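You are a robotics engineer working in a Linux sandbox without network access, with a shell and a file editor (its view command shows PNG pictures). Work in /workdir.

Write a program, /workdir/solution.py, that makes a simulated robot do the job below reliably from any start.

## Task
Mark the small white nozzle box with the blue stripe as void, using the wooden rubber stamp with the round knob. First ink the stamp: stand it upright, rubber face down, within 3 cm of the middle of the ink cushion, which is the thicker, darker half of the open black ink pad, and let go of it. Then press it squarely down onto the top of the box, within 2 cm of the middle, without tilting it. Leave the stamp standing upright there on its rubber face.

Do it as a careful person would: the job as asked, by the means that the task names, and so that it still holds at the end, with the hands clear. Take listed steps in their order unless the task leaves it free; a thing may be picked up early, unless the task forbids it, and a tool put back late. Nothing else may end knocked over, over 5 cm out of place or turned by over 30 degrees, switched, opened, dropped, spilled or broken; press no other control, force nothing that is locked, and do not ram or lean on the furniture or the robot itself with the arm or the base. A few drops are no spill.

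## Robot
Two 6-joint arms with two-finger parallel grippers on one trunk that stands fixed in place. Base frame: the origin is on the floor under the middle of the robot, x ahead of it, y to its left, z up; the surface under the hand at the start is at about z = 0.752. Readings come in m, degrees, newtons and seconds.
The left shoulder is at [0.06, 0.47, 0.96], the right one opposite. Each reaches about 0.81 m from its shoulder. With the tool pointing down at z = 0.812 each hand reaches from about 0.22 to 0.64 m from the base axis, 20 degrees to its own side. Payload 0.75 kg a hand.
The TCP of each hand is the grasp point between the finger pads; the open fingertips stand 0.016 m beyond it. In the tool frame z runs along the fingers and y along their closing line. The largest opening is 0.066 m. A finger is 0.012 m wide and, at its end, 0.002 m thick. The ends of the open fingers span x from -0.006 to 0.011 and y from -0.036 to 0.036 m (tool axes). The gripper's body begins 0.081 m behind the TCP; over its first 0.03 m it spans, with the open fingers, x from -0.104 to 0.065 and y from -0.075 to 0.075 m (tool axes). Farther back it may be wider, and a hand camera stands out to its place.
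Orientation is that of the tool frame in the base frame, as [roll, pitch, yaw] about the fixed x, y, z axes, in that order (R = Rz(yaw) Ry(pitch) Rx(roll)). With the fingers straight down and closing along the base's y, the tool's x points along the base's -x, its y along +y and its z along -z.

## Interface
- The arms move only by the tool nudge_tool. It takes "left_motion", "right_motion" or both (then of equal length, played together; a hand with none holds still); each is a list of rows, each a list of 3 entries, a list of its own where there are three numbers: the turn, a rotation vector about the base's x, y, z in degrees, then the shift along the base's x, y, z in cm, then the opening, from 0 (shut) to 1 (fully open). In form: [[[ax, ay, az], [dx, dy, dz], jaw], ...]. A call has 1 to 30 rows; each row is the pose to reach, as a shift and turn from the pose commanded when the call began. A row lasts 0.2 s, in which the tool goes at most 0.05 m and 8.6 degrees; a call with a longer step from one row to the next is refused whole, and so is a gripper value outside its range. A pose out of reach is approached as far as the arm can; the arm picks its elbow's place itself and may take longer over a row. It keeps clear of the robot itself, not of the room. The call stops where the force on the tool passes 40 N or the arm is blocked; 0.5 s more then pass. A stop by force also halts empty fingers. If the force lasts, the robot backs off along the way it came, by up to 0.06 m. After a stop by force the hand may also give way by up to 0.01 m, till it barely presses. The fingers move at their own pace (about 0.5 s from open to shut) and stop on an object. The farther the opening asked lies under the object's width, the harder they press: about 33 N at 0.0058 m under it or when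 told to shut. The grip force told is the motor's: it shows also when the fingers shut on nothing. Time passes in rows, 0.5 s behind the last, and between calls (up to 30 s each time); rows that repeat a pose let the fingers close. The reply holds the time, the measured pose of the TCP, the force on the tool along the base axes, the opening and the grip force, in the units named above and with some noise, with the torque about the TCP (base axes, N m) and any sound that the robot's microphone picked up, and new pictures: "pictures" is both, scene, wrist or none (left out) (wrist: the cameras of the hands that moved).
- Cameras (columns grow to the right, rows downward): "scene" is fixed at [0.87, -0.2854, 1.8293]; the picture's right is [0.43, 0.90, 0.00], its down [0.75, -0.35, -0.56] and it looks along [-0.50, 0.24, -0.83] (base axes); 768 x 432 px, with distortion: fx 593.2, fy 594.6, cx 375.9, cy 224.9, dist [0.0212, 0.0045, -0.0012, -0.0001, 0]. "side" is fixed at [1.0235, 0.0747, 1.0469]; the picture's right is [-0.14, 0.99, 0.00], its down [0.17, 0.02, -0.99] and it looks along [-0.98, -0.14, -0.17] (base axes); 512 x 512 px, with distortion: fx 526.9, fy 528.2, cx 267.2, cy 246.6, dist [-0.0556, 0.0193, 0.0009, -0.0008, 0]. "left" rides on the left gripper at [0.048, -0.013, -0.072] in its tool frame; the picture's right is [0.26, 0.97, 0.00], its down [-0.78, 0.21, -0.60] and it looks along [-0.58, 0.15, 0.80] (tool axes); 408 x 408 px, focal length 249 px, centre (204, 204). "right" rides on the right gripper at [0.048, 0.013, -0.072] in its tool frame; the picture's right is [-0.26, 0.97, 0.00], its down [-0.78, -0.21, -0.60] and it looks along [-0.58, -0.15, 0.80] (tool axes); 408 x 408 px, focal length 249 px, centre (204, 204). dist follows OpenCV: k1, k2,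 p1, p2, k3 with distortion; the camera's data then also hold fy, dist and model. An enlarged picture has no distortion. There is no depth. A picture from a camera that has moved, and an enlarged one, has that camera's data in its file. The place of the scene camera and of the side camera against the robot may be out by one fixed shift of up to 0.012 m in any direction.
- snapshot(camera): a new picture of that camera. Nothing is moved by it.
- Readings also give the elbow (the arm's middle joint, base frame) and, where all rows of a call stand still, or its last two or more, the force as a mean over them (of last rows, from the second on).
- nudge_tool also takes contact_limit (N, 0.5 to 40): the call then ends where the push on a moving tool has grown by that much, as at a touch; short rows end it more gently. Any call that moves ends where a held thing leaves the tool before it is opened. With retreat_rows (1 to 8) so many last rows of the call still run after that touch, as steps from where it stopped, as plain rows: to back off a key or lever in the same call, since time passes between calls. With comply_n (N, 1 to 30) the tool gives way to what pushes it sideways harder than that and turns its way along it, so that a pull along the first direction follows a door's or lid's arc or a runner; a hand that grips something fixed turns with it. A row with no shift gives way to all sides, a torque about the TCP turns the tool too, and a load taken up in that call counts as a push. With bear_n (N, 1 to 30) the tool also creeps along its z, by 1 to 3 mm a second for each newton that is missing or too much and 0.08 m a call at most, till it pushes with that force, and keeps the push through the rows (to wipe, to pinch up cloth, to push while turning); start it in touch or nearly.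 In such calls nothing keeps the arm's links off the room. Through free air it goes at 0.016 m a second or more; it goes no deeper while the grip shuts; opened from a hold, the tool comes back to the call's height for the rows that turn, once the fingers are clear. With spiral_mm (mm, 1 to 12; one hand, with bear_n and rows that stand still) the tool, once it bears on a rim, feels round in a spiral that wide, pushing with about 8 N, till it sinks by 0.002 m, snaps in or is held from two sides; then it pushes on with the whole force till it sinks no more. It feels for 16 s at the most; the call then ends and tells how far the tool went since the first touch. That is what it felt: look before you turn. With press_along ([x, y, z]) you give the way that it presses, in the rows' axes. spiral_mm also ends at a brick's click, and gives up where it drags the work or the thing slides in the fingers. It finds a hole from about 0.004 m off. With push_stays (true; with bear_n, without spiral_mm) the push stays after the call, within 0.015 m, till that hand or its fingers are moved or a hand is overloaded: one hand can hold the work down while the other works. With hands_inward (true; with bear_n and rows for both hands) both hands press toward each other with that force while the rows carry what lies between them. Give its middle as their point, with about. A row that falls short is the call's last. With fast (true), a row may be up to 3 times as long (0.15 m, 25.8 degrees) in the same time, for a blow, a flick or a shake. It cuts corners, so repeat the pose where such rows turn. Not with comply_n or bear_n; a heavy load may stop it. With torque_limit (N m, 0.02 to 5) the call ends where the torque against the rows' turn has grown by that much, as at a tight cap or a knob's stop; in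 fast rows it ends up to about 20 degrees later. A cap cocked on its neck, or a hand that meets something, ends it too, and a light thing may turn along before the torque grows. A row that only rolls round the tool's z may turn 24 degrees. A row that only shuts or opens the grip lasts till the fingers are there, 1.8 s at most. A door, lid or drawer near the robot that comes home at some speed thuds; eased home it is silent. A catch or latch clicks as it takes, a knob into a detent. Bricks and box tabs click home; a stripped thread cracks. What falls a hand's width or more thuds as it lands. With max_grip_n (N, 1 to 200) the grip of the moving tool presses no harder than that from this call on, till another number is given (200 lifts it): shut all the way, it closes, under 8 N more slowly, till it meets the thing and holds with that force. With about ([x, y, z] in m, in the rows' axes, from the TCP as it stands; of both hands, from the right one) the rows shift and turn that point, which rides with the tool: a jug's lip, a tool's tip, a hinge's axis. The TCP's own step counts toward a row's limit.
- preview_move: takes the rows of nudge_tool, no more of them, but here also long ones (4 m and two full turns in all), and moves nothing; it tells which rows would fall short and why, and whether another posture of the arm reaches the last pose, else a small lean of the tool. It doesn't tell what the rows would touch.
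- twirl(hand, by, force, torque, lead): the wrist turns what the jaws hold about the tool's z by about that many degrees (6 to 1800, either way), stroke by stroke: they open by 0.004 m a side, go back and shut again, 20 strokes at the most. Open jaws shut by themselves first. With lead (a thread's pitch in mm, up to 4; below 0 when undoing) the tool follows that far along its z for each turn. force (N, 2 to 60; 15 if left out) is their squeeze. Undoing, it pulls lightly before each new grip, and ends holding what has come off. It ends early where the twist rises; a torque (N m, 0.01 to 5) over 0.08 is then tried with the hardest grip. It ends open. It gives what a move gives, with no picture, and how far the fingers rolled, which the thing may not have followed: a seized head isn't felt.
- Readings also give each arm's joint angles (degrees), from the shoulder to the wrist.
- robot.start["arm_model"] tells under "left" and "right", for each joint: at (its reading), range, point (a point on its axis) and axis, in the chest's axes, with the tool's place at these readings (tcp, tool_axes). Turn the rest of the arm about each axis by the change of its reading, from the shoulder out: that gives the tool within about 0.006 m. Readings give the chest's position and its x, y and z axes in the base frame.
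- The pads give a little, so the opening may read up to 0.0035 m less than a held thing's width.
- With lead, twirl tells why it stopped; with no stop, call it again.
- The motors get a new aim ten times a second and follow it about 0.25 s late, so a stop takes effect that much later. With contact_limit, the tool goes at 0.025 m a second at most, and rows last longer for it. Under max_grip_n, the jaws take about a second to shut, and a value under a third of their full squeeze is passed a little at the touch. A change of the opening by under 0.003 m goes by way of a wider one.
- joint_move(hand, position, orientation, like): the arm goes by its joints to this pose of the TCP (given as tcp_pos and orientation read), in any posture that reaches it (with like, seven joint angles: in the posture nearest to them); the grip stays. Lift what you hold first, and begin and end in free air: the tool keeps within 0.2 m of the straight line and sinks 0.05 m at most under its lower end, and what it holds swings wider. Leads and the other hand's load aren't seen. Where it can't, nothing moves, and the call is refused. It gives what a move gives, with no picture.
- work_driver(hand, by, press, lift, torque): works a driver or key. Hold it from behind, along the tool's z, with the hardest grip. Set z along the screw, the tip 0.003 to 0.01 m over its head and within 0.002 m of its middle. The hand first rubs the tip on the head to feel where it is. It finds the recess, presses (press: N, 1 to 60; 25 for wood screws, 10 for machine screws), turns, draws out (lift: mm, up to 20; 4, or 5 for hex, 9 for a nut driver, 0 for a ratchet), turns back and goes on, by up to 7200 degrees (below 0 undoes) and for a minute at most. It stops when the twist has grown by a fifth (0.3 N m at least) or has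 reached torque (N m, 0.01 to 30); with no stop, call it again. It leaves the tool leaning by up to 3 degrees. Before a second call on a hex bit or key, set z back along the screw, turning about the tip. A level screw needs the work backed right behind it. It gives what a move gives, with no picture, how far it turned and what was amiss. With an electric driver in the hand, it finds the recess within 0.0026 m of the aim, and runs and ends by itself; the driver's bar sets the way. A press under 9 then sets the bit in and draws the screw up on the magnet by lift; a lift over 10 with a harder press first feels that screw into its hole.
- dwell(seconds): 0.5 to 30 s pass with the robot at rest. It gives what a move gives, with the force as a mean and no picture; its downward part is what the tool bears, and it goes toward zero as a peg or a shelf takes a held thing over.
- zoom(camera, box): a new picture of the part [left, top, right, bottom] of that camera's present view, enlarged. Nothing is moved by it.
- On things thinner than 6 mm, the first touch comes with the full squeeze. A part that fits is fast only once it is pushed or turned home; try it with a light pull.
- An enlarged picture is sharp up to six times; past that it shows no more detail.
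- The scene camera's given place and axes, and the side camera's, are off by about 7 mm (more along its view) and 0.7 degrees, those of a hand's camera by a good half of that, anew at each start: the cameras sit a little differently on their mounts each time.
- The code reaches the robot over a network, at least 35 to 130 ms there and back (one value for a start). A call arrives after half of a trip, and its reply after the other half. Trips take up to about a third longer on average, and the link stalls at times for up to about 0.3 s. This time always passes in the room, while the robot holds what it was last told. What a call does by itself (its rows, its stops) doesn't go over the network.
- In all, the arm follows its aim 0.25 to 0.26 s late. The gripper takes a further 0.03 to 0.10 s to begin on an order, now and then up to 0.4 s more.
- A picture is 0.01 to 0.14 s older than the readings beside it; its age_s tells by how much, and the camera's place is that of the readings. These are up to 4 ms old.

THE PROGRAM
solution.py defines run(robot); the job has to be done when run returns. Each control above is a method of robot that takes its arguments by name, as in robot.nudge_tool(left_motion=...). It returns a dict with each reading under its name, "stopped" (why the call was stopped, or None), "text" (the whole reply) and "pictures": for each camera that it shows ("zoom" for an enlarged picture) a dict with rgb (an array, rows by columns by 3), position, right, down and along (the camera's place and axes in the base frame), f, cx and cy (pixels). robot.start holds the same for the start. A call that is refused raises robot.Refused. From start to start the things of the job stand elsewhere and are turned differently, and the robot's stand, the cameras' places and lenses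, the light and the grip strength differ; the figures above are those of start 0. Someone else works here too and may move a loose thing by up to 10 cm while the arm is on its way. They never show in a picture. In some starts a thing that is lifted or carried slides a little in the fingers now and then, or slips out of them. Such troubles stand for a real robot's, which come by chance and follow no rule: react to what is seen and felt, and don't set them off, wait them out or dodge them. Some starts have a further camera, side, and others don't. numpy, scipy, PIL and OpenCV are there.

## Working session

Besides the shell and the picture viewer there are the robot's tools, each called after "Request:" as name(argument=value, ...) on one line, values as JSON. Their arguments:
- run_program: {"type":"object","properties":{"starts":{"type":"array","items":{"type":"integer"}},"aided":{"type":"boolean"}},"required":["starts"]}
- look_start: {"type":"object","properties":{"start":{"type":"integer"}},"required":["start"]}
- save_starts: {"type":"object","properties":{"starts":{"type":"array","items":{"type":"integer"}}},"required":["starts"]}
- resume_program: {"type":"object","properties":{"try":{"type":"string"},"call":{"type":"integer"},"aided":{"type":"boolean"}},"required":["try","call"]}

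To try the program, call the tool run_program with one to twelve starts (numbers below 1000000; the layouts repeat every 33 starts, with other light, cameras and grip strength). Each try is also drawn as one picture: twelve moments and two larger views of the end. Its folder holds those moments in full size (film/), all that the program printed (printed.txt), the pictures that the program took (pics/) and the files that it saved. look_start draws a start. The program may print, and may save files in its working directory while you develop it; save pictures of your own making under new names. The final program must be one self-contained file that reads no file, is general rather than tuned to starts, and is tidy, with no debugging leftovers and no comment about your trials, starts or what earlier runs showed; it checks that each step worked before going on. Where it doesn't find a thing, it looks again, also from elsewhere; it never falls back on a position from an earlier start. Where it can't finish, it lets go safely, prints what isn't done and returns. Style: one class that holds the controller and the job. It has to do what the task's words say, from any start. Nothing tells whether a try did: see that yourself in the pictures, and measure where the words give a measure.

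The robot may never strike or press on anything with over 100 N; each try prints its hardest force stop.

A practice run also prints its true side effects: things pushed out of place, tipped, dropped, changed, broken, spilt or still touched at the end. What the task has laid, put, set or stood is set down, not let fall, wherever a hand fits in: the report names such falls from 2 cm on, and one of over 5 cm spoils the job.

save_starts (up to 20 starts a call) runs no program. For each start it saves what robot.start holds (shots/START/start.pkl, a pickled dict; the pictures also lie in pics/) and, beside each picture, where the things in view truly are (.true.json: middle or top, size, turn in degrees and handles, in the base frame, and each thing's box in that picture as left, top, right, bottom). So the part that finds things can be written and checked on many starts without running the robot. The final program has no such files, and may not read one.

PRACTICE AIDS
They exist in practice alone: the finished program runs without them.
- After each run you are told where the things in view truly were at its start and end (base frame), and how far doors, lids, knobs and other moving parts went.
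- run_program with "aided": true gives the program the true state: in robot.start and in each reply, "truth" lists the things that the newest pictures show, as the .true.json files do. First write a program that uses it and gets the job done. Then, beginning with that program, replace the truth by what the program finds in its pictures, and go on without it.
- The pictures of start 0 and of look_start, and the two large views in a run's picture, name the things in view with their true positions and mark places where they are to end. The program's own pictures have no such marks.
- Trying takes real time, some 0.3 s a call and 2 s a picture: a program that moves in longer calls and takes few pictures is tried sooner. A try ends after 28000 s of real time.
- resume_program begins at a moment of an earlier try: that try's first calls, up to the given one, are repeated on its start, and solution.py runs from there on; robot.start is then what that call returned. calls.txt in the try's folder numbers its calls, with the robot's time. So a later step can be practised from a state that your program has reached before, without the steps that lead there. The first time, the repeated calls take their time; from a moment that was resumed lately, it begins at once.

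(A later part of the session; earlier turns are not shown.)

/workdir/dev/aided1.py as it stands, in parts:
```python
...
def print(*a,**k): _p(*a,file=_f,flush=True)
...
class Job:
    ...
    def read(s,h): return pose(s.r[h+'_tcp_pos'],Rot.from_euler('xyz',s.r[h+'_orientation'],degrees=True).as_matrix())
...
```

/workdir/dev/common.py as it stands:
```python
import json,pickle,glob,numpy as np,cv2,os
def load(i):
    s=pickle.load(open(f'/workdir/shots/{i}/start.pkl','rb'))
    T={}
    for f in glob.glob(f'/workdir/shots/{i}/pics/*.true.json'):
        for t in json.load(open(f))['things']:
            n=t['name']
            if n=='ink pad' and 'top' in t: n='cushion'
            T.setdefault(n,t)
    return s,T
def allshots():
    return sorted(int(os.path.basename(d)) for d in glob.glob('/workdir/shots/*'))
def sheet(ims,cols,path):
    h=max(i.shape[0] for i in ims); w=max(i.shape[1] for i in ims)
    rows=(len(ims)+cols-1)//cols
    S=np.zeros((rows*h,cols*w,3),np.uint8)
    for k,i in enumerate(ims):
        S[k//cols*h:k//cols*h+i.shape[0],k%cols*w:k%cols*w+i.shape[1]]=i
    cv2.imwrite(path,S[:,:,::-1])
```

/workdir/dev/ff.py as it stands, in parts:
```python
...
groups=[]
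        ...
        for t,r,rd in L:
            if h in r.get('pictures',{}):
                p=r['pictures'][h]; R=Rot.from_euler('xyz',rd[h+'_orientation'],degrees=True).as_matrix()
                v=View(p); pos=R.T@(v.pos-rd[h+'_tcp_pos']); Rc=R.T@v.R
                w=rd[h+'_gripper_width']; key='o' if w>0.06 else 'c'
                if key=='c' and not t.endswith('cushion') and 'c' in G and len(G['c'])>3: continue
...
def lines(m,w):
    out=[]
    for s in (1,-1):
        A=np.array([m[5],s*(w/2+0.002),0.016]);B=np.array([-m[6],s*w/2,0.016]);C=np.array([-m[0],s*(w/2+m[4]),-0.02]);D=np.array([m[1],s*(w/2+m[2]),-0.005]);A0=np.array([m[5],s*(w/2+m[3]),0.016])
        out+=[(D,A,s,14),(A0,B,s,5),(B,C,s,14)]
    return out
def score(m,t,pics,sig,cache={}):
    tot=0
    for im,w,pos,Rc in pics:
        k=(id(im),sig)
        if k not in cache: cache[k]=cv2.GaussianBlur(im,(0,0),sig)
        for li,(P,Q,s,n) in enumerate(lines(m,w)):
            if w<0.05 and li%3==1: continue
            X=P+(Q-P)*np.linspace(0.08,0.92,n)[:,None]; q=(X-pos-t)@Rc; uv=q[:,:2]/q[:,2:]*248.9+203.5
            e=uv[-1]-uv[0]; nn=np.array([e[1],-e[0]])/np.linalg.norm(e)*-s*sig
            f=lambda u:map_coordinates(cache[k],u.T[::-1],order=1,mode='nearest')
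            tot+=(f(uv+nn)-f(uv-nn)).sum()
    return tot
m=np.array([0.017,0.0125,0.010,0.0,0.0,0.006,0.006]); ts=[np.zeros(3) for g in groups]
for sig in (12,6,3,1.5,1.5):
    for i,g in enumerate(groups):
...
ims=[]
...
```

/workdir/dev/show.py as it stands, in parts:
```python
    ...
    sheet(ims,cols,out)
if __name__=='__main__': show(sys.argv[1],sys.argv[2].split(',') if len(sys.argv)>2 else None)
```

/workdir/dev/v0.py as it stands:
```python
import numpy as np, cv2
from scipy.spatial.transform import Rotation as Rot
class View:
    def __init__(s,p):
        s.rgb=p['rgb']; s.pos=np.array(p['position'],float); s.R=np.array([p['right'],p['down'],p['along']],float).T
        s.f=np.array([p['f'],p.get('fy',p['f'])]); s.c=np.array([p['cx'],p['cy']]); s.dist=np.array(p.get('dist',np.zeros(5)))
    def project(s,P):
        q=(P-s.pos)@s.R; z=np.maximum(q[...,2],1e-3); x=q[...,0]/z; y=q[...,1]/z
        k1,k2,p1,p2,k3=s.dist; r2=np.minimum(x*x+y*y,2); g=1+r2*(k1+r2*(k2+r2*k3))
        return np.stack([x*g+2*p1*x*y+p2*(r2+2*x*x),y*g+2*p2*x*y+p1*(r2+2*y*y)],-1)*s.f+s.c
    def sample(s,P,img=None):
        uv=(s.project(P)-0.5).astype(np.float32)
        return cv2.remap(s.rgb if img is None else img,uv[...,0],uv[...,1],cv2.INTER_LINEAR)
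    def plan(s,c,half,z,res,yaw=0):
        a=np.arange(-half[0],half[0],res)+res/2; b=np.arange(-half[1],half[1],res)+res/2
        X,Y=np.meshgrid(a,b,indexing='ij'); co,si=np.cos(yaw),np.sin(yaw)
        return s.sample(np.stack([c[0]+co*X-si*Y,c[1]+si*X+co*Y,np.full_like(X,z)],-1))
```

View /workdir/dev/s1.png

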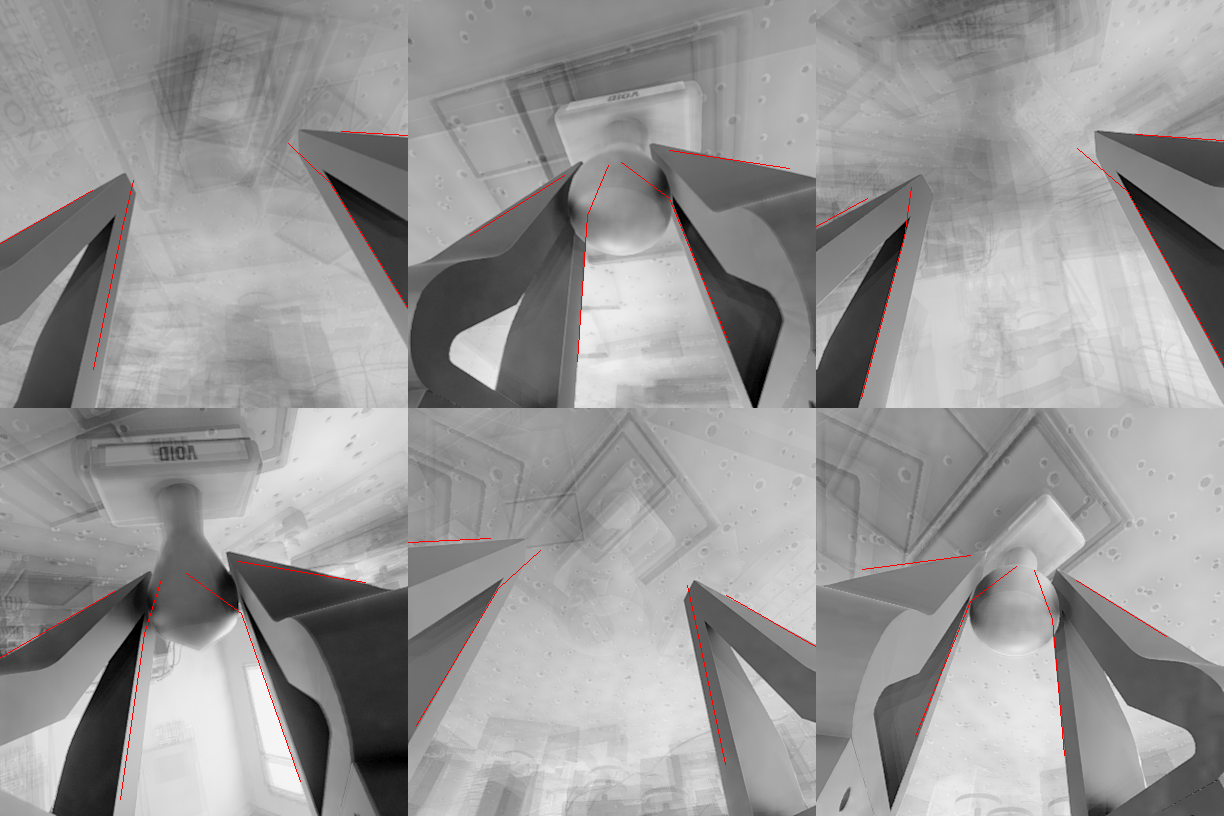

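```bash
cd /workdir/dev; python3 - <<'E'
src=open('ff.py').read().split("def lines")[0]
exec(src)
im,w,pos,Rc=groups[0][2][0]
def bp(u,v,y): d=Rc@np.array([(u-204)/248.9,(v-204)/248.9,1]); return ((pos+d*(y-pos[1])/d[1])*1000).round(1)
print([bp(*p,-0.033) for p in ((125,174),(134,193),(100,408),(0,243))])
print([bp(*p,0.033) for p in ((300,129),(300,150),(408,335),(408,136))])
E
python3 - <<'E'
s=open('/workdir/dev/ff.py').read()
s=s.replace("tot+=(f(uv+nn)-f(uv-nn)).sum()","tot+=np.tanh(4*(f(uv+nn)-f(uv-nn))).sum()")
s=s.replace("return tot\n","return tot-0.3*np.sum((t/0.003)**2)\n")
s=s.replace("m=np.array([0.017,0.0125,0.010,0.0,0.0,0.006,0.006])","m=np.array([0.020,0.012,0.010,0.0,0.0,0.006,0.006])").replace("(12,6,3,1.5,1.5)","(8,5,3,2,1.5,1,1)")
s=s.replace("s*(w/2+m[4])","s*(w/2+0*m[4])").replace("s*(w/2+m[3])","s*(w/2+0*m[3])")
open('/workdir/dev/ff.py','w').write(s)
E
time python3 ff.py
```

```text
[array([  6. , -33. ,  18.9]), array([ -3.4, -33. ,  18.1]), array([-21.3, -33. , -52.6]), array([ 25.3, -33. , -39.2])]
[array([15.6, 33. ,  0. ]), array([ 8.3, 33. ,  0.8]), array([  1.8,  33. , -53.2]), array([ 31. ,  33. , -43.4])]
8 [ 9.4  5.4 25.8 -1.8  3.4  6.  10.1] [-4.8 -0.1  6.4] [2.4 3.5 3. ]
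5 [ 6.9  6.  23.4 -0.7  6.6  5.9  8.5] [-4.7  0.4  6.1] [2.5 4.1 5.2]
3 [ 8.6  7.4 19.2  0.7  8.   5.8  5.5] [-4.5  0.6  5.5] [2.5 4.  5.1]
2 [ 8.9  8.4 16.2 -1.5 10.   5.9  4.6] [-4.4  0.5  5.5] [2.4 3.9 5.5]
1.5 [ 8.5  8.8 14.9 -2.2 11.8  6.   4.8] [-4.7  0.1  6.3] [2.4 3.6 4.9]
1 [ 8.5  9.4 13.2 -1.6  9.8  5.9  4.4] [-4.7 -0.1  6.2] [1.9 3.4 4.9]
1 [ 8.5  9.5 13.  -1.6 10.1  5.9  4.3] [-4.7 -0.1  6. ] [1.9 3.4 4.9]
_start1 right [-3.  -3.4  2.6]; start18 right [-5.5  3.1  4.5]; start11 left [-5.2  4.3  9.9]; start11 right [-3.3  0.9  4. ]; start12 left [-6.6  1.2 12.5]; start12 right [-6.4  0.4  6. ]; start13 left [-5.6  3.3 11.1]; start13 right [-1.4  1.   4.9]; _start2 right [-5.7  0.3  0.1]; _start3 right [-5.  -1.6  9.7]; _start4 right [-2.3 -2.4 14.2]; _start5 left [-2.3  4.  11.8]; _start5 right [-4.6  4.3 -3.3]; _start6 right [-5.6 -7.   8.7]; _start7 left [-6.9 -5.3  0.1]; _start7 right [-1.8 -4.3  2.9]; _start9 right [-7.8  0.1  2.1]; right (array([ 0.04812085,  0.01244059, -0.07199815]), array([[-0.25542335, -0.77444714, -0.5788371 ],
       [ 0.96675945, -0.20380668, -0.15400093],
       [ 0.00128384, -0.59892626,  0.80074924]]))
real	0m41.482s
user	0m41.305s
sys	0m0.532s
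```

View /workdir/dev/s1.png

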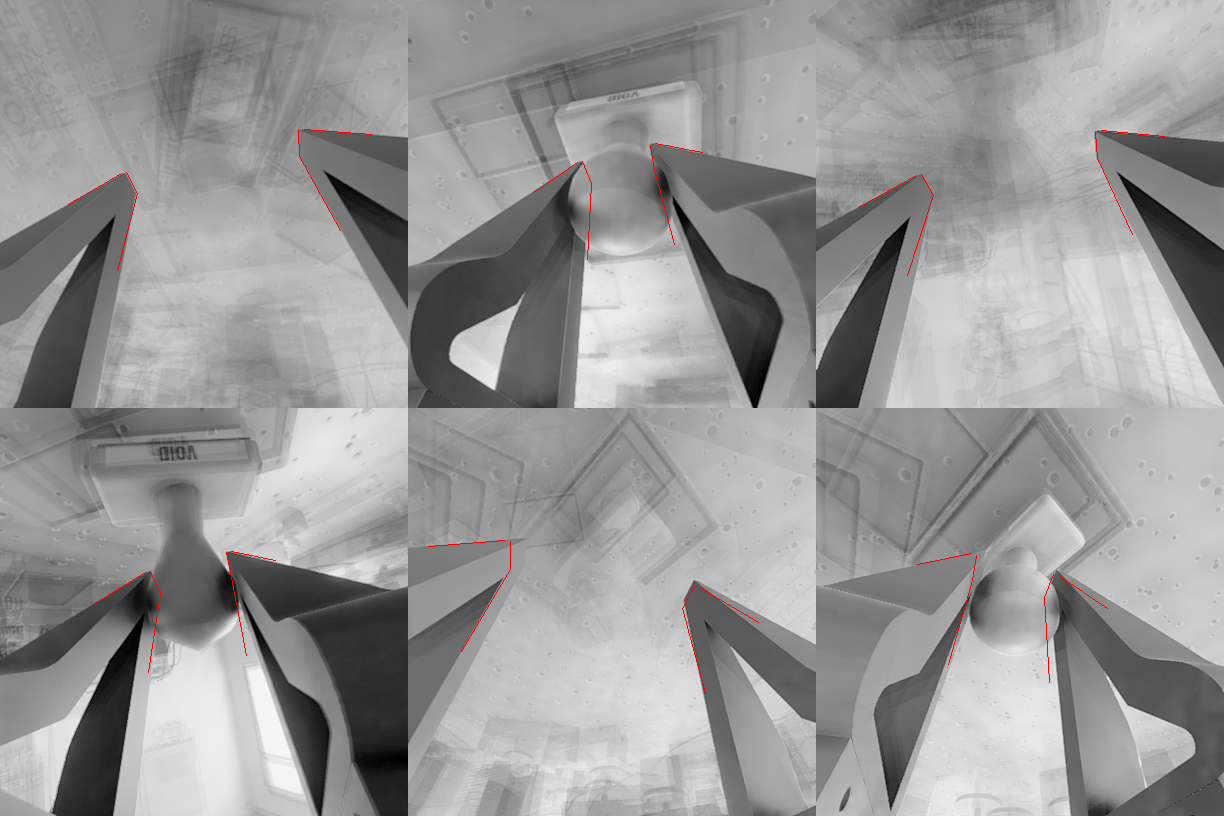

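```bash
cd /workdir/dev; cat > ff2.py <<'E'
exec(open('ff.py').read().split("def lines")[0])
from scipy.optimize import least_squares
def edge(im,p,q,out,rng=22):
    g=cv2.GaussianBlur(im,(0,0),0.8); p=np.array(p,float);q=np.array(q,float)
    e=(q-p)/np.linalg.norm(q-p); n=np.array([e[1],-e[0]])*out
    a=np.arange(-rng,rng,0.5); b=np.arange(-2*rng,2*rng,0.5); u=np.linspace(0,1,30)
    X=(p+a[:,None,None,None]*n)*(1-u[:,None])+(q+b[None,:,None,None]*n)*u[:,None]
    f=lambda X:map_coordinates(g,[X[...,1],X[...,0]],order=1,mode='nearest')
    S=np.tanh(6*np.abs(f(X+n*1.2)-f(X-n*1.2))).mean(-1)
    mx=(S==cv2.dilate(S,np.ones((9,9))))&(S>0.6)
    if not mx.any(): return None
    I,J=np.nonzero(mx); k=np.argmax(a[I]+b[J]*0.5+S[I,J]*10)
    return np.array([p+a[I[k]]*n,q+b[J[k]]*n])+0.5
obs=[];ims=[]
for gi,(name,h,pics) in enumerate(groups):
    im,w,pos,Rc=pics[0]
    if h=='left': im=im[:,::-1].copy()
    I=cv2.cvtColor(np.clip((im-2.5)*80,0,255).astype(np.uint8),cv2.COLOR_GRAY2RGB)
    for s,k,p,q,out in ((-1,0,(90,193),(20,231),-1),(-1,1,(130,225),(108,360),1),(1,0,(335,131),(395,135),1),(1,1,(318,185),(380,292),-1)):
        l=edge(im,p,q,out)
        if l is not None:
            obs.append((gi,s,k,l,w)); d=l[1]-l[0]; cv2.line(I,tuple((l[0]-d*0.6).astype(int).tolist()),tuple(l[1].astype(int).tolist()),(255,0,0),1)
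    ims.append(cv2.resize(I[90:],(306,238)))
sheet(ims,5,'s1.png')
pickle.dump(obs,open('fobs.pkl','wb'))
pos,Rc=groups[0][2][0][2:]
def res(x):
    m=x[:8]; T=x[8:].reshape(-1,3); r=[]
    for gi,s,k,l,w in obs:
        a=m[4*k:4*k+4]; X=np.array([[a[0],s*(w/2+a[1]),0.016],[a[2],s*(w/2+a[3]),-0.03]])
        q=(X-pos-T[gi])@Rc; uv=q[:,:2]/q[:,2:]*248.9+204; e=uv[1]-uv[0]; n=np.array([e[1],-e[0]])/np.linalg.norm(e)
        r+=list((l-uv[0])@n)
    return np.r_[r,T.ravel()/0.003,T.mean(0)/0.0005]
x=least_squares(res,np.r_[0.006,0.002,0.02,0.01,-0.006,0,-0.012,0,np.zeros(3*len(groups))],loss='soft_l1',x_scale=0.001).x
print((x[:8]*1000).round(1)); T=x[8:].reshape(-1,3)*1000; print(T.round(1).tolist(),T.std(0)); print(np.percentile(np.abs(res(x)[:2*len(obs)]),[50,80,90,100]))
E
python3 ff2.py
```

```text
[  9.4  -2.   18.2  20.1   4.6  -2.6 -13.    2.4]
[[-0.3, -3.6, 1.4], [-1.7, 2.8, 1.3], [0.1, -1.0, -0.8], [3.1, -0.7, -7.6], [0.8, 1.0, -1.9], [-2.9, 0.5, 3.7], [2.0, -2.0, -5.4], [2.6, 0.3, 1.9], [-2.6, -0.1, -1.7], [2.6, -0.3, -3.3], [4.7, -3.9, 2.4], [5.6, -2.9, -3.3], [-2.1, 2.8, -1.4], [-2.2, -7.2, 6.7], [-6.5, 1.7, 6.7], [1.3, -3.7, 1.7], [-4.6, -0.1, -0.3]] [3.18693317 2.56292829 3.72254853]
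[ 0.34836211  0.67838315  1.58309665 39.26239115]
```

View /workdir/dev/s1.png

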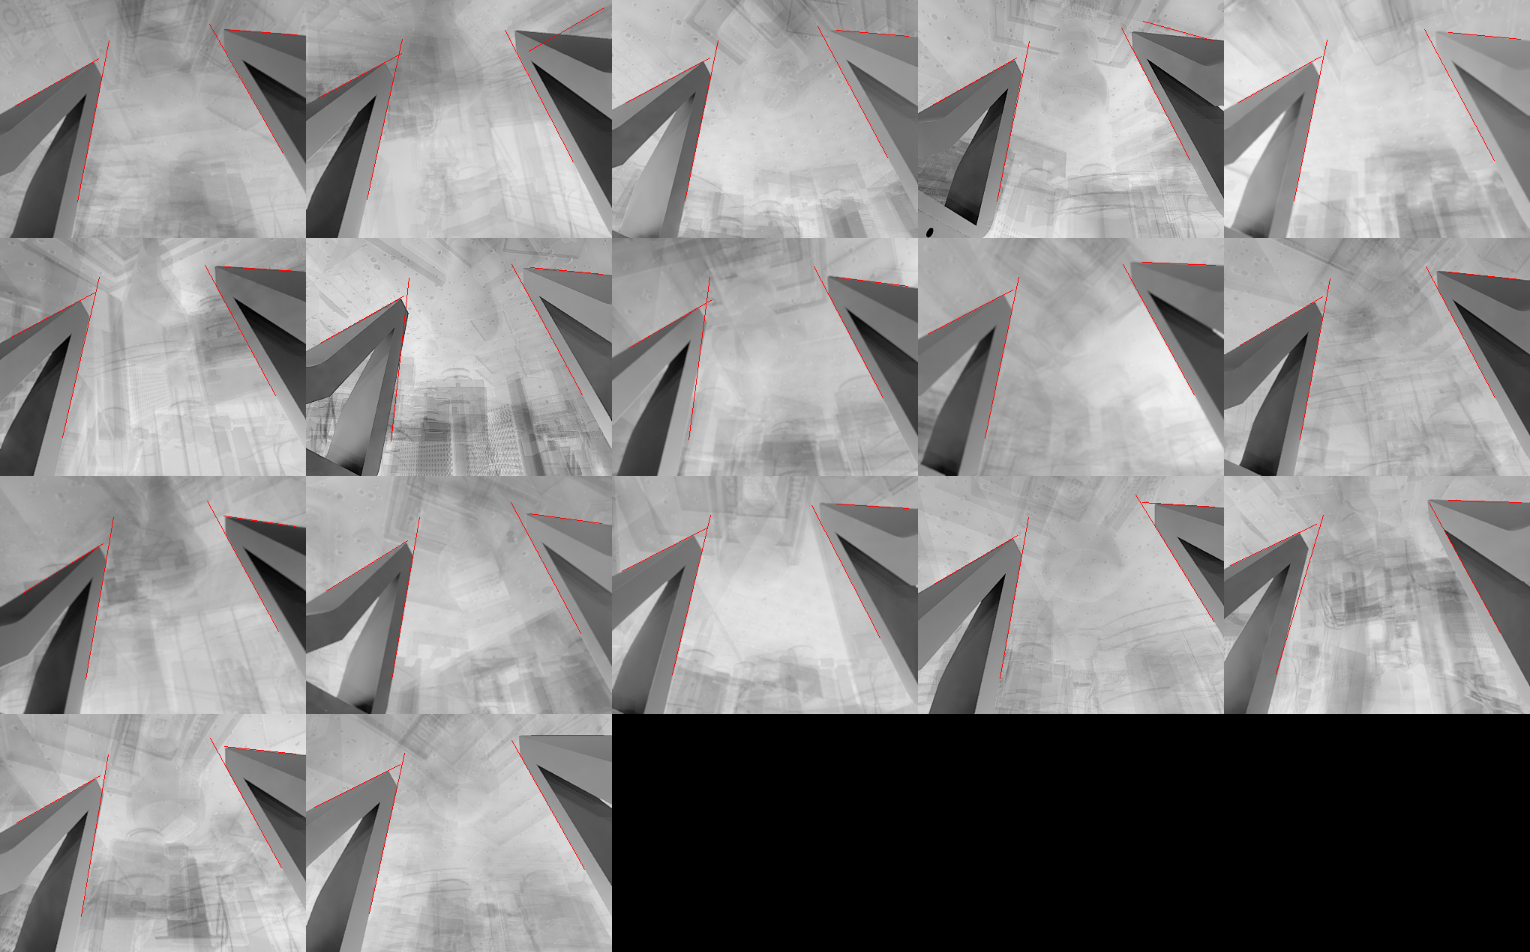

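```bash
cd /workdir
cd dev; cat > p1_geom.py <<'E'
"""Ink a rubber stamp on its pad and leave it pressed onto the nozzle box.

The table's hole grid tells how each camera truly lies, so that all pictures,
and the hands that carry two of the cameras, share one frame. Things are found
by matching models of their shape and colours. Poses are 4x4 matrices in that
frame; lengths are in metres and angles in radians.
"""
from itertools import product
from types import SimpleNamespace

import cv2
import numpy as np
from scipy.optimize import least_squares, minimize
from scipy.spatial.transform import Rotation

TABLE_Z = 0.752
HOLE_PITCH = 0.05
WORK_AREA = np.array([[0.17, -0.58], [0.74, 0.46]])
UP = np.array([0.0, 0.0, 1.0])

SIDE = {"left": 1, "right": -1}
SHOULDER = {hand: np.array([0.06, 0.47 * side, 0.96]) for hand, side in SIDE.items()}
UPPER_ARM, FOREARM, HAND_LENGTH = 0.306, 0.300, 0.200
FULL_OPENING = 0.066
BASE_PLATE = ((-0.20, 0.17), (-0.62, 0.62), (0.775, 0.835))
GRIPPER_BODY = ((-0.104, 0.065), (-0.075, 0.075), (-0.14, -0.081))
# The two long outline edges of a finger in tool axes, y counted from its pad.
FINGER_EDGES = np.array([[[0.0094, -0.0020, 0.016], [0.0182, 0.0201, -0.03]],
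                         [[0.0046, -0.0026, 0.016], [-0.0130, 0.0024, -0.03]]])


# ---------------------------------------------------------------- geometry

def wrap(value, period=2 * np.pi):
    return (value + period / 2) % period - period / 2


def turn(vector):
    return Rotation.from_rotvec(vector).as_matrix()


def turn_vector(matrix):
    return Rotation.from_matrix(matrix).as_rotvec()


def pose(position, axes):
    result = np.eye(4)
    result[:3, :3], result[:3, 3] = axes, position
    return result


def level_pose(x, y, z, yaw):
    return pose([x, y, z], turn(yaw * UP))


def tool_pose(position, heading, lean):
    """A hand whose camera faces `heading`, its fingers leaning that way from straight down."""
    return pose(position, turn(heading * UP) @ turn([0, np.pi - lean, 0]))


def shifted(frame, shift):
    return pose(frame[:3, 3] + shift, frame[:3, :3])


def turned(frame, vector, pivot):
    rotation = turn(vector)
    return pose(pivot + rotation @ (frame[:3, 3] - pivot), rotation @ frame[:3, :3])


def place(frame, points):
    return np.asarray(points) @ frame[:3, :3].T + frame[:3, 3]


def yaw_of(frame):
    return np.arctan2(-frame[0, 1], frame[1, 1])


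def tilt_of(frame):
    return np.arccos(np.clip(frame[2, 2], -1, 1))


def apart(a, b):
    """Level distance between two poses."""
    return np.linalg.norm(a[:2, 3] - b[:2, 3])


def corners(ranges):
    return np.array(list(product(*ranges)), float)


def lattice(*axes):
    return np.stack(np.meshgrid(*axes, indexing="ij"), -1).astype(float)


# ---------------------------------------------------------------- pictures

def make_view(picture):
    """A picture with its camera model; `clear` marks the pixels that the robot does not hide."""
    rgb = np.ascontiguousarray(picture["rgb"])
    axes = np.array([picture["right"], picture["down"], picture["along"]], float).T
    return SimpleNamespace(
        rgb=rgb, clear=np.ones(rgb.shape[:2], np.uint8),
        frame=pose(picture["position"], Rotation.from_matrix(axes).as_matrix()),
        focal=np.array([picture["f"], picture.get("fy", picture["f"])]),
        centre=np.array([picture["cx"], picture["cy"]]) - 0.5,
        dist=picture.get("dist", np.zeros(5)))


def depth_of(view, points):
    return (points - view.frame[:3, 3]) @ view.frame[:3, 2]


def project(view, points):
    local = (points - view.frame[:3, 3]) @ view.frame[:3, :3]
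    flat = local[..., :2] / np.maximum(local[..., 2:], 1e-3)
    if np.any(view.dist):
        k1, k2, p1, p2, k3 = view.dist
        x, y = np.moveaxis(np.clip(flat, -1, 1), -1, 0)
        r2 = x * x + y * y
        radial = r2 * (k1 + r2 * (k2 + r2 * k3))
        flat = flat + np.stack([x * radial + 2 * p1 * x * y + p2 * (r2 + 2 * x * x),
                                y * radial + 2 * p2 * x * y + p1 * (r2 + 2 * y * y)], -1)
    return np.clip(flat * view.focal + view.centre, -2e4, 2e4)


def point_at(view, pixel, z):
    """Where the ray of a pixel meets the level z; None if it never does."""
    ray = view.frame[:3, :3] @ np.append((pixel - view.centre) / view.focal, 1)
    reach = (z - view.frame[2, 3]) / ray[2]
    return view.frame[:3, 3] + reach * ray if reach > 0 else None


def sample(image, pixels):
    """The image at a table of pixel positions; zero outside it."""
    return cv2.remap(image, pixels.astype(np.float32), None, cv2.INTER_LINEAR)


def fill_hull(mask, pixels, value):
    hull = cv2.convexHull(np.round(pixels * 16).astype(np.int32))
    cv2.fillConvexPoly(mask, hull, value, shift=4)


def hide(view, solids):
    """Mark the pixels behind convex solids, each given by its corners, as unusable."""
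    for solid in solids:
        depth = depth_of(view, solid)
        front, back = depth > 0.02, depth <= 0.02
        if front.any():
            share = (depth[front, None] - 0.02) / (depth[front, None] - depth[back])
            cut = solid[front, None] + share[..., None] * (solid[back] - solid[front, None])
            fill_hull(view.clear, project(view, np.vstack([solid[front], cut.reshape(-1, 3)])), 0)


def finger_edges(opening):
    """Outline edges of both fingers in tool axes: [finger, edge, end, xyz]."""
    return np.array([(FINGER_EDGES + [0, opening / 2, 0]) * [1, side, 1] for side in (1, -1)])


def hide_own_fingers(view, tool, opening):
    covered = np.zeros_like(view.clear)
    for ends in project(view, place(tool, finger_edges(opening))):
        fill_hull(covered, np.vstack([ends[:, 0], ends[:, 0] + 12 * (ends[:, 1] - ends[:, 0])]), 1)
    view.clear[cv2.dilate(covered, np.ones((9, 9), np.uint8)) > 0] = 0


def arm_solids(hand, elbow, tool, opening):
    """Rough convex shapes of an arm, for telling what it hides."""
    shoulder, wrist = SHOULDER[hand], place(tool, [0, 0, -HAND_LENGTH])
    ball = np.vstack([np.eye(3), -np.eye(3), 0.58 * corners([(-1, 1)] * 3)])
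    links = ((shoulder - 0.13 * UP, 0.11, shoulder, 0.06), (shoulder, 0.05, elbow, 0.06),
             (elbow, 0.05, wrist, 0.04), (wrist, 0.045, place(tool, [0, 0, -0.12]), 0.05))
    solids = [np.vstack([a + ball * ra, b + ball * rb]) for a, ra, b, rb in links]
    solids.append(place(tool, corners(GRIPPER_BODY)))
    for side in (1, -1):
        tip = corners(((-0.008, 0.013), (-0.003, 0.005), (0.018,)))
        root = corners(((-0.033, 0.033), (-0.003, 0.035), (-0.081,)))
        solids.append(place(tool, (np.vstack([tip, root]) + [0, opening / 2, 0]) * [1, side, 1]))
    return solids


MOUNT_SHIFTS = lattice(np.arange(-10, 10.1, 0.5), np.arange(-10, 10.1, 0.5),
                       np.arange(-11, 11.1, 1.0)).reshape(-1, 3) / 1000


def mount_evidence(view, tool):
    """How well the open fingers' outline fits for each of MOUNT_SHIFTS (camera axes)."""
    edges = place(tool, finger_edges(FULL_OPENING))
    grey = cv2.GaussianBlur(np.log(view.rgb.mean(2, dtype=np.float32) + 10), (0, 0), 1.3)
    shifts = MOUNT_SHIFTS @ view.frame[:3, :3].T
    evidence = np.zeros(len(shifts))
    for finger in edges:
        middle = project(view, finger).mean((0, 1))
        for tip, root in finger:
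            start, end = project(view, np.array([tip, root]))
            normal = np.array([end[1] - start[1], start[0] - end[0]]) / np.linalg.norm(end - start)
            normal *= 2 * np.sign(normal @ ((start + end) / 2 - middle))
            points = tip + np.linspace(0.2, 0.9, 10)[:, None] * (root - tip)
            pixels = project(view, points - shifts[:, None]).reshape(41, -1, 2)
            step = np.tanh(8 * (sample(grey, pixels + normal) - sample(grey, pixels - normal)))
            evidence += np.maximum(step, -0.5 * step).reshape(-1, 10).mean(1)
    return evidence


# ---------------------------------------------------------------- hole grid

def table_holes(view):
    """Small, lone spots on grey ground, placed on the table's level, the clearest first."""
    eye = view.frame[:3, 3]
    height = eye[2] - TABLE_Z
    if height > 0.5 or np.any(view.dist):
        middle, half = WORK_AREA.mean(0) + [0.1, 0], 0.5
    else:
        middle, half = eye[:2] + 1.2 * height * view.frame[:2, 2], min(0.1 + 2 * height, 0.5)
    span = np.arange(-half, half, 0.001)
    points = lattice(middle[0] + span, middle[1] + span, [TABLE_Z])[:, :, 0]
    pixels = project(view, points)
    colour = sample(view.rgb, pixels)
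    grey = cv2.cvtColor(colour, cv2.COLOR_RGB2GRAY)
    ground = cv2.medianBlur(grey, 21).astype(np.float32)
    contrast = np.abs(grey - ground) / (ground + 30)
    inner = cv2.GaussianBlur(contrast, (0, 0), 2.5)
    radius = np.linalg.norm(lattice(np.arange(-13, 14), np.arange(-13, 14)), axis=-1)
    ring = ((radius > 8.5) & (radius < 13)).astype(np.float32)
    quality = inner / (cv2.filter2D(contrast, -1, ring / ring.sum()) + 0.01)
    usable = cv2.erode(sample(view.clear, pixels), np.ones((15, 15), np.uint8), borderValue=0)
    peaks = (inner == cv2.dilate(inner, np.ones((21, 21), np.uint8))) & (quality > 2.2) & (usable > 0)
    holes = []
    for i, j in sorted(zip(*np.nonzero(peaks)), key=lambda at: -quality[at]):
        window = np.s_[i - 6:i + 7, j - 6:j + 7]
        tint = colour[window].mean((0, 1)) + 10
        if np.linalg.norm(points[i, j] - eye) < 4 * height and tint.max() < 1.3 * tint.min():
            weight = np.minimum(contrast[window] / inner[i, j], 1) ** 2
            holes.append(np.tensordot(weight, points[window], 2) / weight.sum())
    return np.array(holes[:150]).reshape(-1, 3)


def fit_grid(view, doubt):
    """The camera's turn (up to `doubt`) and rise that put the holes on a square grid.

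    Returns them with the place of one hole, or None where the picture shows no grid.
    """
    eye = view.frame[:3, 3]
    rays = table_holes(view) - eye
    if len(rays) < 8:
        return None
    height = eye[2] - TABLE_Z
    rays /= np.linalg.norm(rays, axis=1, keepdims=True)
    weight = rays[:, 2] ** 2 * np.exp(-np.arange(len(rays)) / 60)
    steps = np.linspace(-doubt, doubt, 13)
    turns = lattice(steps, steps, steps).reshape(-1, 3)
    bent = np.einsum("kij,nj->kni", turn(turns), rays)
    slopes = (bent[..., :2] / -bent[..., 2:]).astype(np.float32)

    def misses(x):
        bent = rays @ turn(x[:3]).T
        spots = bent[:, :2] / -bent[:, 2:] * (height + x[3])
        return wrap(spots - x[4:], HOLE_PITCH) * -rays[:, 2:] / (0.0005 + 0.002 * height)

    def residuals(x):
        return np.concatenate([misses(x).ravel(), 2 * x[:3] / doubt, [x[3] / 0.008]])

    guesses = []
    for rise in np.arange(-0.02, 0.021, 0.005):
        phase = np.float32(2 * np.pi * (height + rise) / HOLE_PITCH) * slopes
        order = (weight @ np.cos(phase) + 1j * (weight @ np.sin(phase))) / weight.sum()
        merit = np.abs(order).sum(1) - 0.02 * np.linalg.norm(turns, axis=1) / doubt - 2 * abs(rise)
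        k = merit.argmax()
        guesses.append((merit[k], np.r_[turns[k], rise, np.angle(order[k]) * HOLE_PITCH / (2 * np.pi)]))
    best, best_count = None, max(7, 0.35 * len(rays))
    for _, x in sorted(guesses, key=lambda guess: -guess[0])[:3]:
        for scale in (3, 1):
            x = least_squares(residuals, x, loss="cauchy", f_scale=scale, x_scale=0.01, max_nfev=30).x
        count = np.sum(np.linalg.norm(misses(x), axis=1) < 1.5)
        if count > best_count and np.abs(x[:3]).max() < 1.3 * doubt and abs(x[3]) < 0.035:
            best, best_count = x, count
    if best is None:
        return None
    return SimpleNamespace(turn=best[:3], rise=best[3], hole=eye[:2] + best[4:], count=best_count)
E
cat > t_grid.py <<'E'
from common import *
from p1_geom import *
import time,sys
def readtool(rd,h): return pose(rd[h+'_tcp_pos'],Rotation.from_euler('xyz',rd[h+'_orientation'],degrees=True).as_matrix())
def prep(p,cam,rd):
    v=make_view(p); hide(v,[corners(BASE_PLATE)])
    for h in SIDE:
        if h==cam: hide_own_fingers(v,readtool(rd,h),rd[h+'_gripper_width'])
        else: hide(v,arm_solids(h,np.array(rd[h+'_elbow']),readtool(rd,h),rd[h+'_gripper_width']))
    return v
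if __name__=='__main__':
    ims=[]
    for i in range(20):
        s,T=load(i); o=''
        for c in ('left','right','scene','side'):
            v=prep(s['pictures'][c],c,s); t0=time.time(); g=fit_grid(v,np.radians(9 if c in SIDE else 2.5)); dt=time.time()-t0
            o+=f"{c[:2]} "+(f"{g.count} {np.degrees(g.turn).round().astype(int).tolist()} {(g.hole%0.05*1000).round().astype(int).tolist()}".replace(', ',',') if g else 'NONE')
            if c in SIDE:
                e=mount_evidence(v,readtool(s,c))-0.04*np.sum((MOUNT_SHIFTS/0.0035)**2,1); k=e.argmax(); o+=f" m{(v.frame[:3,:3]@MOUNT_SHIFTS[k]@readtool(s,c)[:3,:3]*1000).round().astype(int).tolist()}".replace(', ',',')
            o+=' | '
            if i in (1,4,12,13) and c in('scene','side') or i in(1,6) and c in SIDE:
                im=v.rgb.copy(); im[v.clear==0,0]=150; ims.append(cv2.resize(im,(380*im.shape[1]//max(im.shape),380*im.shape[0]//max(im.shape))))
        print(i,o,round(dt,1))
    sheet(ims,4,'s1.png')
E
python3 t_grid.py
```

```text
0 le 115 [-5,2,2] [37,21] m[5,1,0] | ri 88 [-2,-3,5] [27,16] m[3,1,-5] | sc 132 [-1,0,0] [23,22] | si 89 [0,0,0] [22,23] |  0.5
1 le 102 [2,0,-1] [14,14] m[-3,0,-3] | ri 77 [-3,-1,0] [22,20] m[1,-4,-1] | sc 131 [0,1,0] [24,23] | si 108 [0,0,0] [21,25] |  0.4
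2 le 83 [0,-2,-2] [27,22] m[-3,2,0] | ri 63 [0,1,1] [19,20] m[-2,-1,-2] | sc 132 [0,0,0] [33,11] | si 98 [0,0,0] [24,20] |  0.4
3 le 102 [5,-2,-4] [22,14] m[3,2,-2] | ri 68 [2,2,-2] [23,19] m[2,-1,-2] | sc 88 [1,1,0] [26,22] | si 107 [0,0,0] [23,19] |  0.4
4 le 109 [1,-4,0] [26,25] m[-1,1,-3] | ri 80 [2,1,-1] [28,22] m[5,-4,1] | sc 131 [0,0,0] [29,28] | si 82 [0,0,0] [22,17] |  0.4
5 le 113 [-2,3,1] [28,14] m[5,3,-3] | ri 72 [-1,-1,3] [22,12] m[-1,2,-6] | sc 40 [0,0,0] [22,19] | si 47 [0,0,0] [30,22] |  0.4
6 le NONE m[1,2,-2] | ri 61 [-1,-1,-2] [21,24] m[-1,-7,0] | sc 113 [-1,0,0] [27,25] | si 96 [0,0,0] [25,22] |  0.4
7 le NONE m[-4,-4,-3] | ri 72 [-3,0,-2] [22,16] m[1,-4,-1] | sc 123 [1,0,0] [24,19] | si 125 [0,0,1] [22,24] |  0.4
8 le 103 [0,-2,2] [24,21] m[0,3,-4] | ri 83 [2,1,2] [29,20] m[4,2,-3] | sc 124 [0,0,0] [19,8] | si 93 [0,0,0] [25,25] |  0.4
9 le 90 [1,1,2] [19,16] m[1,2,0] | ri 45 [-1,2,3] [16,18] m[-3,-1,-5] | sc 89 [0,0,0] [24,19] | si 102 [0,0,0] [25,17] |  0.4
10 le NONE m[1,1,1] | ri NONE m[2,-2,-4] | sc 121 [0,-1,0] [26,17] | si 130 [0,0,0] [24,19] |  0.4
11 le 119 [1,3,0] [17,13] m[0,1,-1] | ri 84 [-4,-3,0] [28,13] m[3,-1,-8] | sc 93 [0,0,0] [21,18] | si 53 [0,0,0] [20,22] |  0.4
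12 le 57 [-3,0,2] [25,22] m[1,0,-1] | ri 66 [-2,0,0] [18,19] m[-3,0,2] | sc 110 [0,-1,0] [27,15] | si 79 [0,0,0] [26,12] |  0.4
13 le 95 [1,-1,1] [24,19] m[2,2,-3] | ri NONE m[1,1,1] | sc 88 [0,0,0] [26,22] | si 121 [0,0,0] [25,21] |  0.4
14 le 93 [-1,2,-2] [21,18] m[1,-4,-4] | ri 68 [0,1,5] [26,25] m[3,-3,-4] | sc 89 [0,0,0] [24,21] | si 116 [0,0,0] [22,18] |  0.4
15 le 93 [-4,-1,-1] [35,21] m[3,2,-4] | ri 65 [-1,-1,3] [27,20] m[5,-3,-5] | sc 129 [0,-1,1] [26,22] | si 88 [0,0,0] [26,16] |  0.4
16 le 110 [-4,2,-2] [23,12] m[0,3,-3] | ri 72 [-3,-3,2] [22,14] m[-3,-2,-1] | sc 84 [0,0,0] [26,15] | si 74 [0,0,0] [20,21] |  0.3
17 le 90 [1,-3,-2] [30,22] m[2,2,-4] | ri 71 [0,-1,1] [25,22] m[1,-4,0] | sc 97 [1,1,0] [25,27] | si 101 [0,0,0] [27,15] |  0.4
18 le 102 [-2,2,2] [20,17] m[0,1,1] | ri 90 [1,-2,0] [24,12] m[-1,2,-2] | sc 127 [0,0,0] [29,10] | si 110 [0,0,0] [20,19] |  0.4
19 le 98 [-3,-2,-2] [25,28] m[-4,-3,-4] | ri 73 [0,0,0] [29,19] m[5,-1,-1] | sc 135 [0,0,0] [25,25] | si 57 [0,0,0] [24,13] |  0.3
```

View /workdir/dev/s1.png

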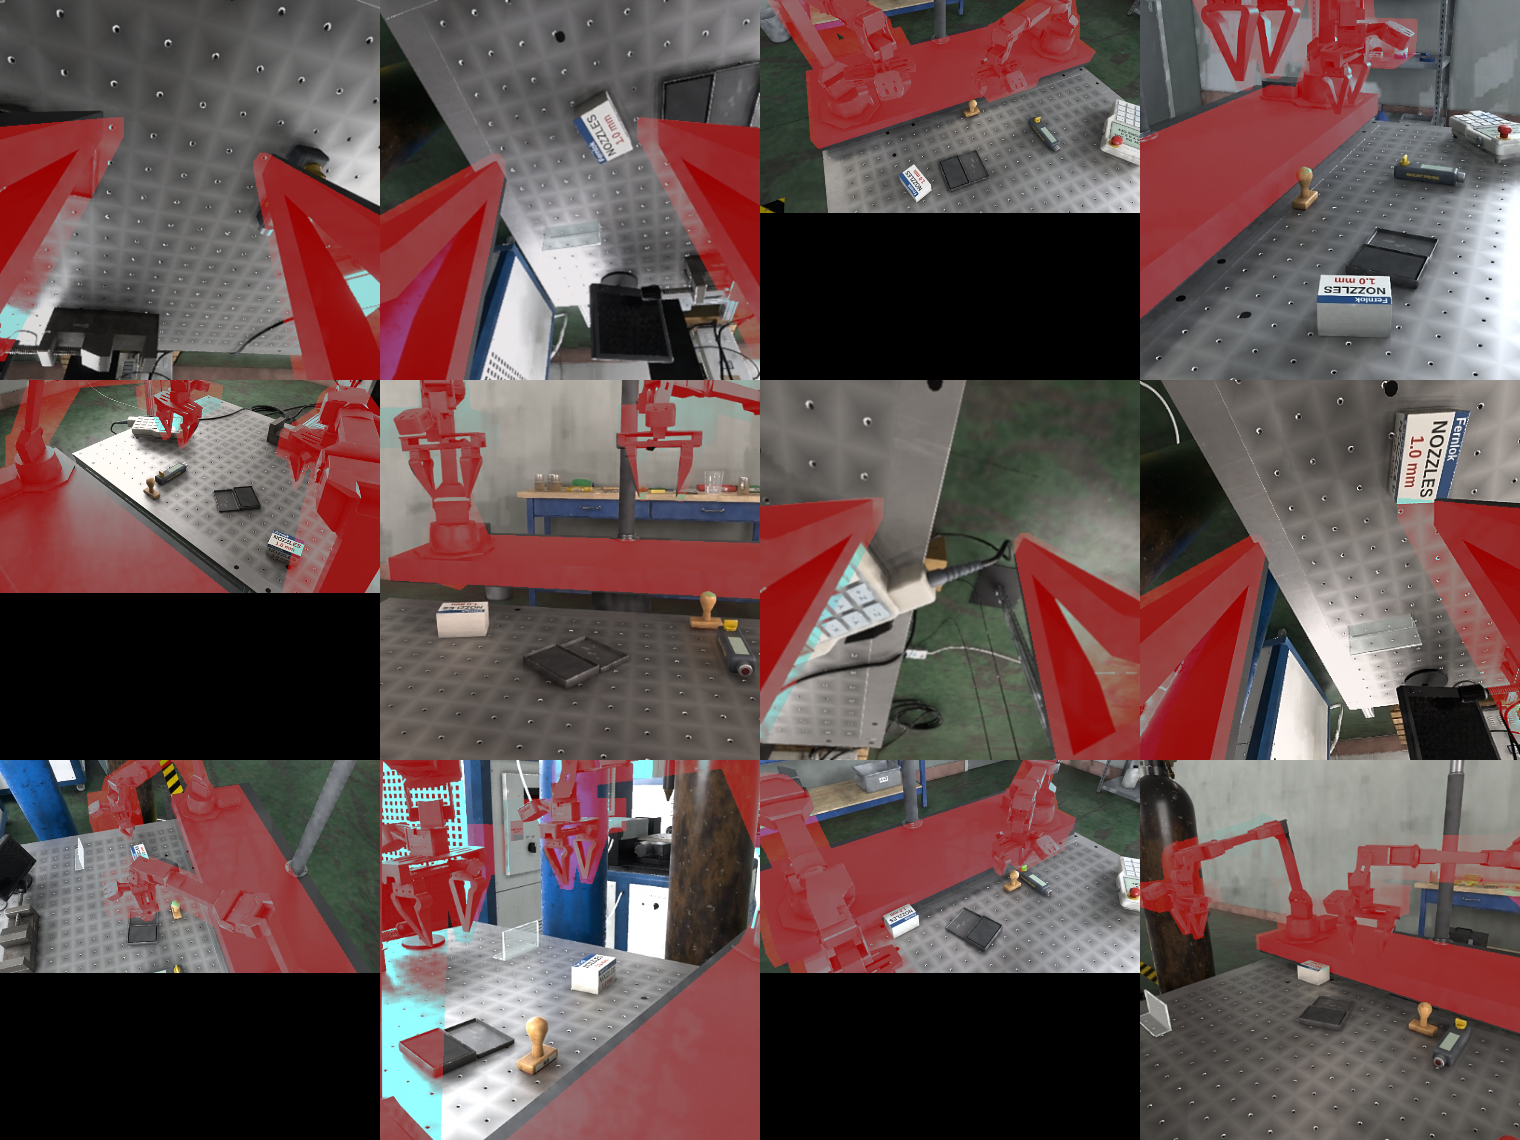

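Request:
save_starts(starts=[33,34,35,36,37,38,39,40,41,42,43,44,45,46,47,48,49,50,51,52])

```text
shots/33: start.pkl, pics/000_scene.true.json, pics/000_right.true.json, pics/000_left.true.json, pics/000_side.true.json
shots/34: start.pkl, pics/000_scene.true.json, pics/000_right.true.json, pics/000_left.true.json, pics/000_side.true.json
shots/35: start.pkl, pics/000_scene.true.json, pics/000_right.true.json, pics/000_left.true.json, pics/000_side.true.json
shots/36: start.pkl, pics/000_scene.true.json, pics/000_right.true.json, pics/000_left.true.json, pics/000_side.true.json
shots/37: start.pkl, pics/000_scene.true.json, pics/000_right.true.json, pics/000_left.true.json, pics/000_side.true.json
shots/38: start.pkl, pics/000_scene.true.json, pics/000_right.true.json, pics/000_left.true.json, pics/000_side.true.json
shots/39: start.pkl, pics/000_scene.true.json, pics/000_right.true.json, pics/000_left.true.json, pics/000_side.true.json
shots/40: start.pkl, pics/000_scene.true.json, pics/000_right.true.json, pics/000_left.true.json, pics/000_side.true.json
shots/41: start.pkl, pics/000_scene.true.json, pics/000_right.true.json, pics/000_left.true.json, pics/000_side.true.json
shots/42: start.pkl, pics/000_scene.true.json, pics/000_right.true.json, pics/000_left.true.json, pics/000_side.true.json
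shots/43: start.pkl, pics/000_scene.true.json, pics/000_right.true.json, pics/000_left.true.json, pics/000_side.true.json
shots/44: start.pkl, pics/000_scene.true.json, pics/000_right.true.json, pics/000_left.true.json, pics/000_side.true.json
shots/45: start.pkl, pics/000_scene.true.json, pics/000_right.true.json, pics/000_left.true.json, pics/000_side.true.json
shots/46: start.pkl, pics/000_scene.true.json, pics/000_right.true.json, pics/000_left.true.json, pics/000_side.true.json
shots/47: start.pkl, pics/000_scene.true.json, pics/000_right.true.json, pics/000_left.true.json, pics/000_side.true.json
shots/48: start.pkl, pics/000_scene.true.json, pics/000_right.true.json, pics/000_left.true.json, pics/000_side.true.json
shots/49: start.pkl, pics/000_scene.true.json, pics/000_right.true.json, pics/000_left.true.json, pics/000_side.true.json
shots/50: start.pkl, pics/000_scene.true.json, pics/000_right.true.json, pics/000_left.true.json, pics/000_side.true.json
shots/51: start.pkl, pics/000_scene.true.json, pics/000_right.true.json, pics/000_left.true.json, pics/000_side.true.json
shots/52: start.pkl, pics/000_scene.true.json, pics/000_right.true.json, pics/000_left.true.json, pics/000_side.true.json
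```

Request:
save_starts(starts=[66,67,68,69,70,71,72,73,74,75,76,77,78,79,80,81,82,83,84,85])

```text
shots/66: start.pkl, pics/000_scene.true.json, pics/000_right.true.json, pics/000_left.true.json, pics/000_side.true.json
shots/67: start.pkl, pics/000_scene.true.json, pics/000_right.true.json, pics/000_left.true.json, pics/000_side.true.json
shots/68: start.pkl, pics/000_scene.true.json, pics/000_right.true.json, pics/000_left.true.json, pics/000_side.true.json
shots/69: start.pkl, pics/000_scene.true.json, pics/000_right.true.json, pics/000_left.true.json, pics/000_side.true.json
shots/70: start.pkl, pics/000_scene.true.json, pics/000_right.true.json, pics/000_left.true.json, pics/000_side.true.json
shots/71: start.pkl, pics/000_scene.true.json, pics/000_right.true.json, pics/000_left.true.json, pics/000_side.true.json
shots/72: start.pkl, pics/000_scene.true.json, pics/000_right.true.json, pics/000_left.true.json, pics/000_side.true.json
shots/73: start.pkl, pics/000_scene.true.json, pics/000_right.true.json, pics/000_left.true.json, pics/000_side.true.json
shots/74: start.pkl, pics/000_scene.true.json, pics/000_right.true.json, pics/000_left.true.json, pics/000_side.true.json
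shots/75: start.pkl, pics/000_scene.true.json, pics/000_right.true.json, pics/000_left.true.json, pics/000_side.true.json
shots/76: start.pkl, pics/000_scene.true.json, pics/000_right.true.json, pics/000_left.true.json, pics/000_side.true.json
shots/77: start.pkl, pics/000_scene.true.json, pics/000_right.true.json, pics/000_left.true.json, pics/000_side.true.json
shots/78: start.pkl, pics/000_scene.true.json, pics/000_right.true.json, pics/000_left.true.json, pics/000_side.true.json
shots/79: start.pkl, pics/000_scene.true.json, pics/000_right.true.json, pics/000_left.true.json, pics/000_side.true.json
shots/80: start.pkl, pics/000_scene.true.json, pics/000_right.true.json, pics/000_left.true.json, pics/000_side.true.json
shots/81: start.pkl, pics/000_scene.true.json, pics/000_right.true.json, pics/000_left.true.json, pics/000_side.true.json
shots/82: start.pkl, pics/000_scene.true.json, pics/000_right.true.json, pics/000_left.true.json, pics/000_side.true.json
shots/83: start.pkl, pics/000_scene.true.json, pics/000_right.true.json, pics/000_left.true.json, pics/000_side.true.json
shots/84: start.pkl, pics/000_scene.true.json, pics/000_right.true.json, pics/000_left.true.json, pics/000_side.true.json
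shots/85: start.pkl, pics/000_scene.true.json, pics/000_right.true.json, pics/000_left.true.json, pics/000_side.true.json
```

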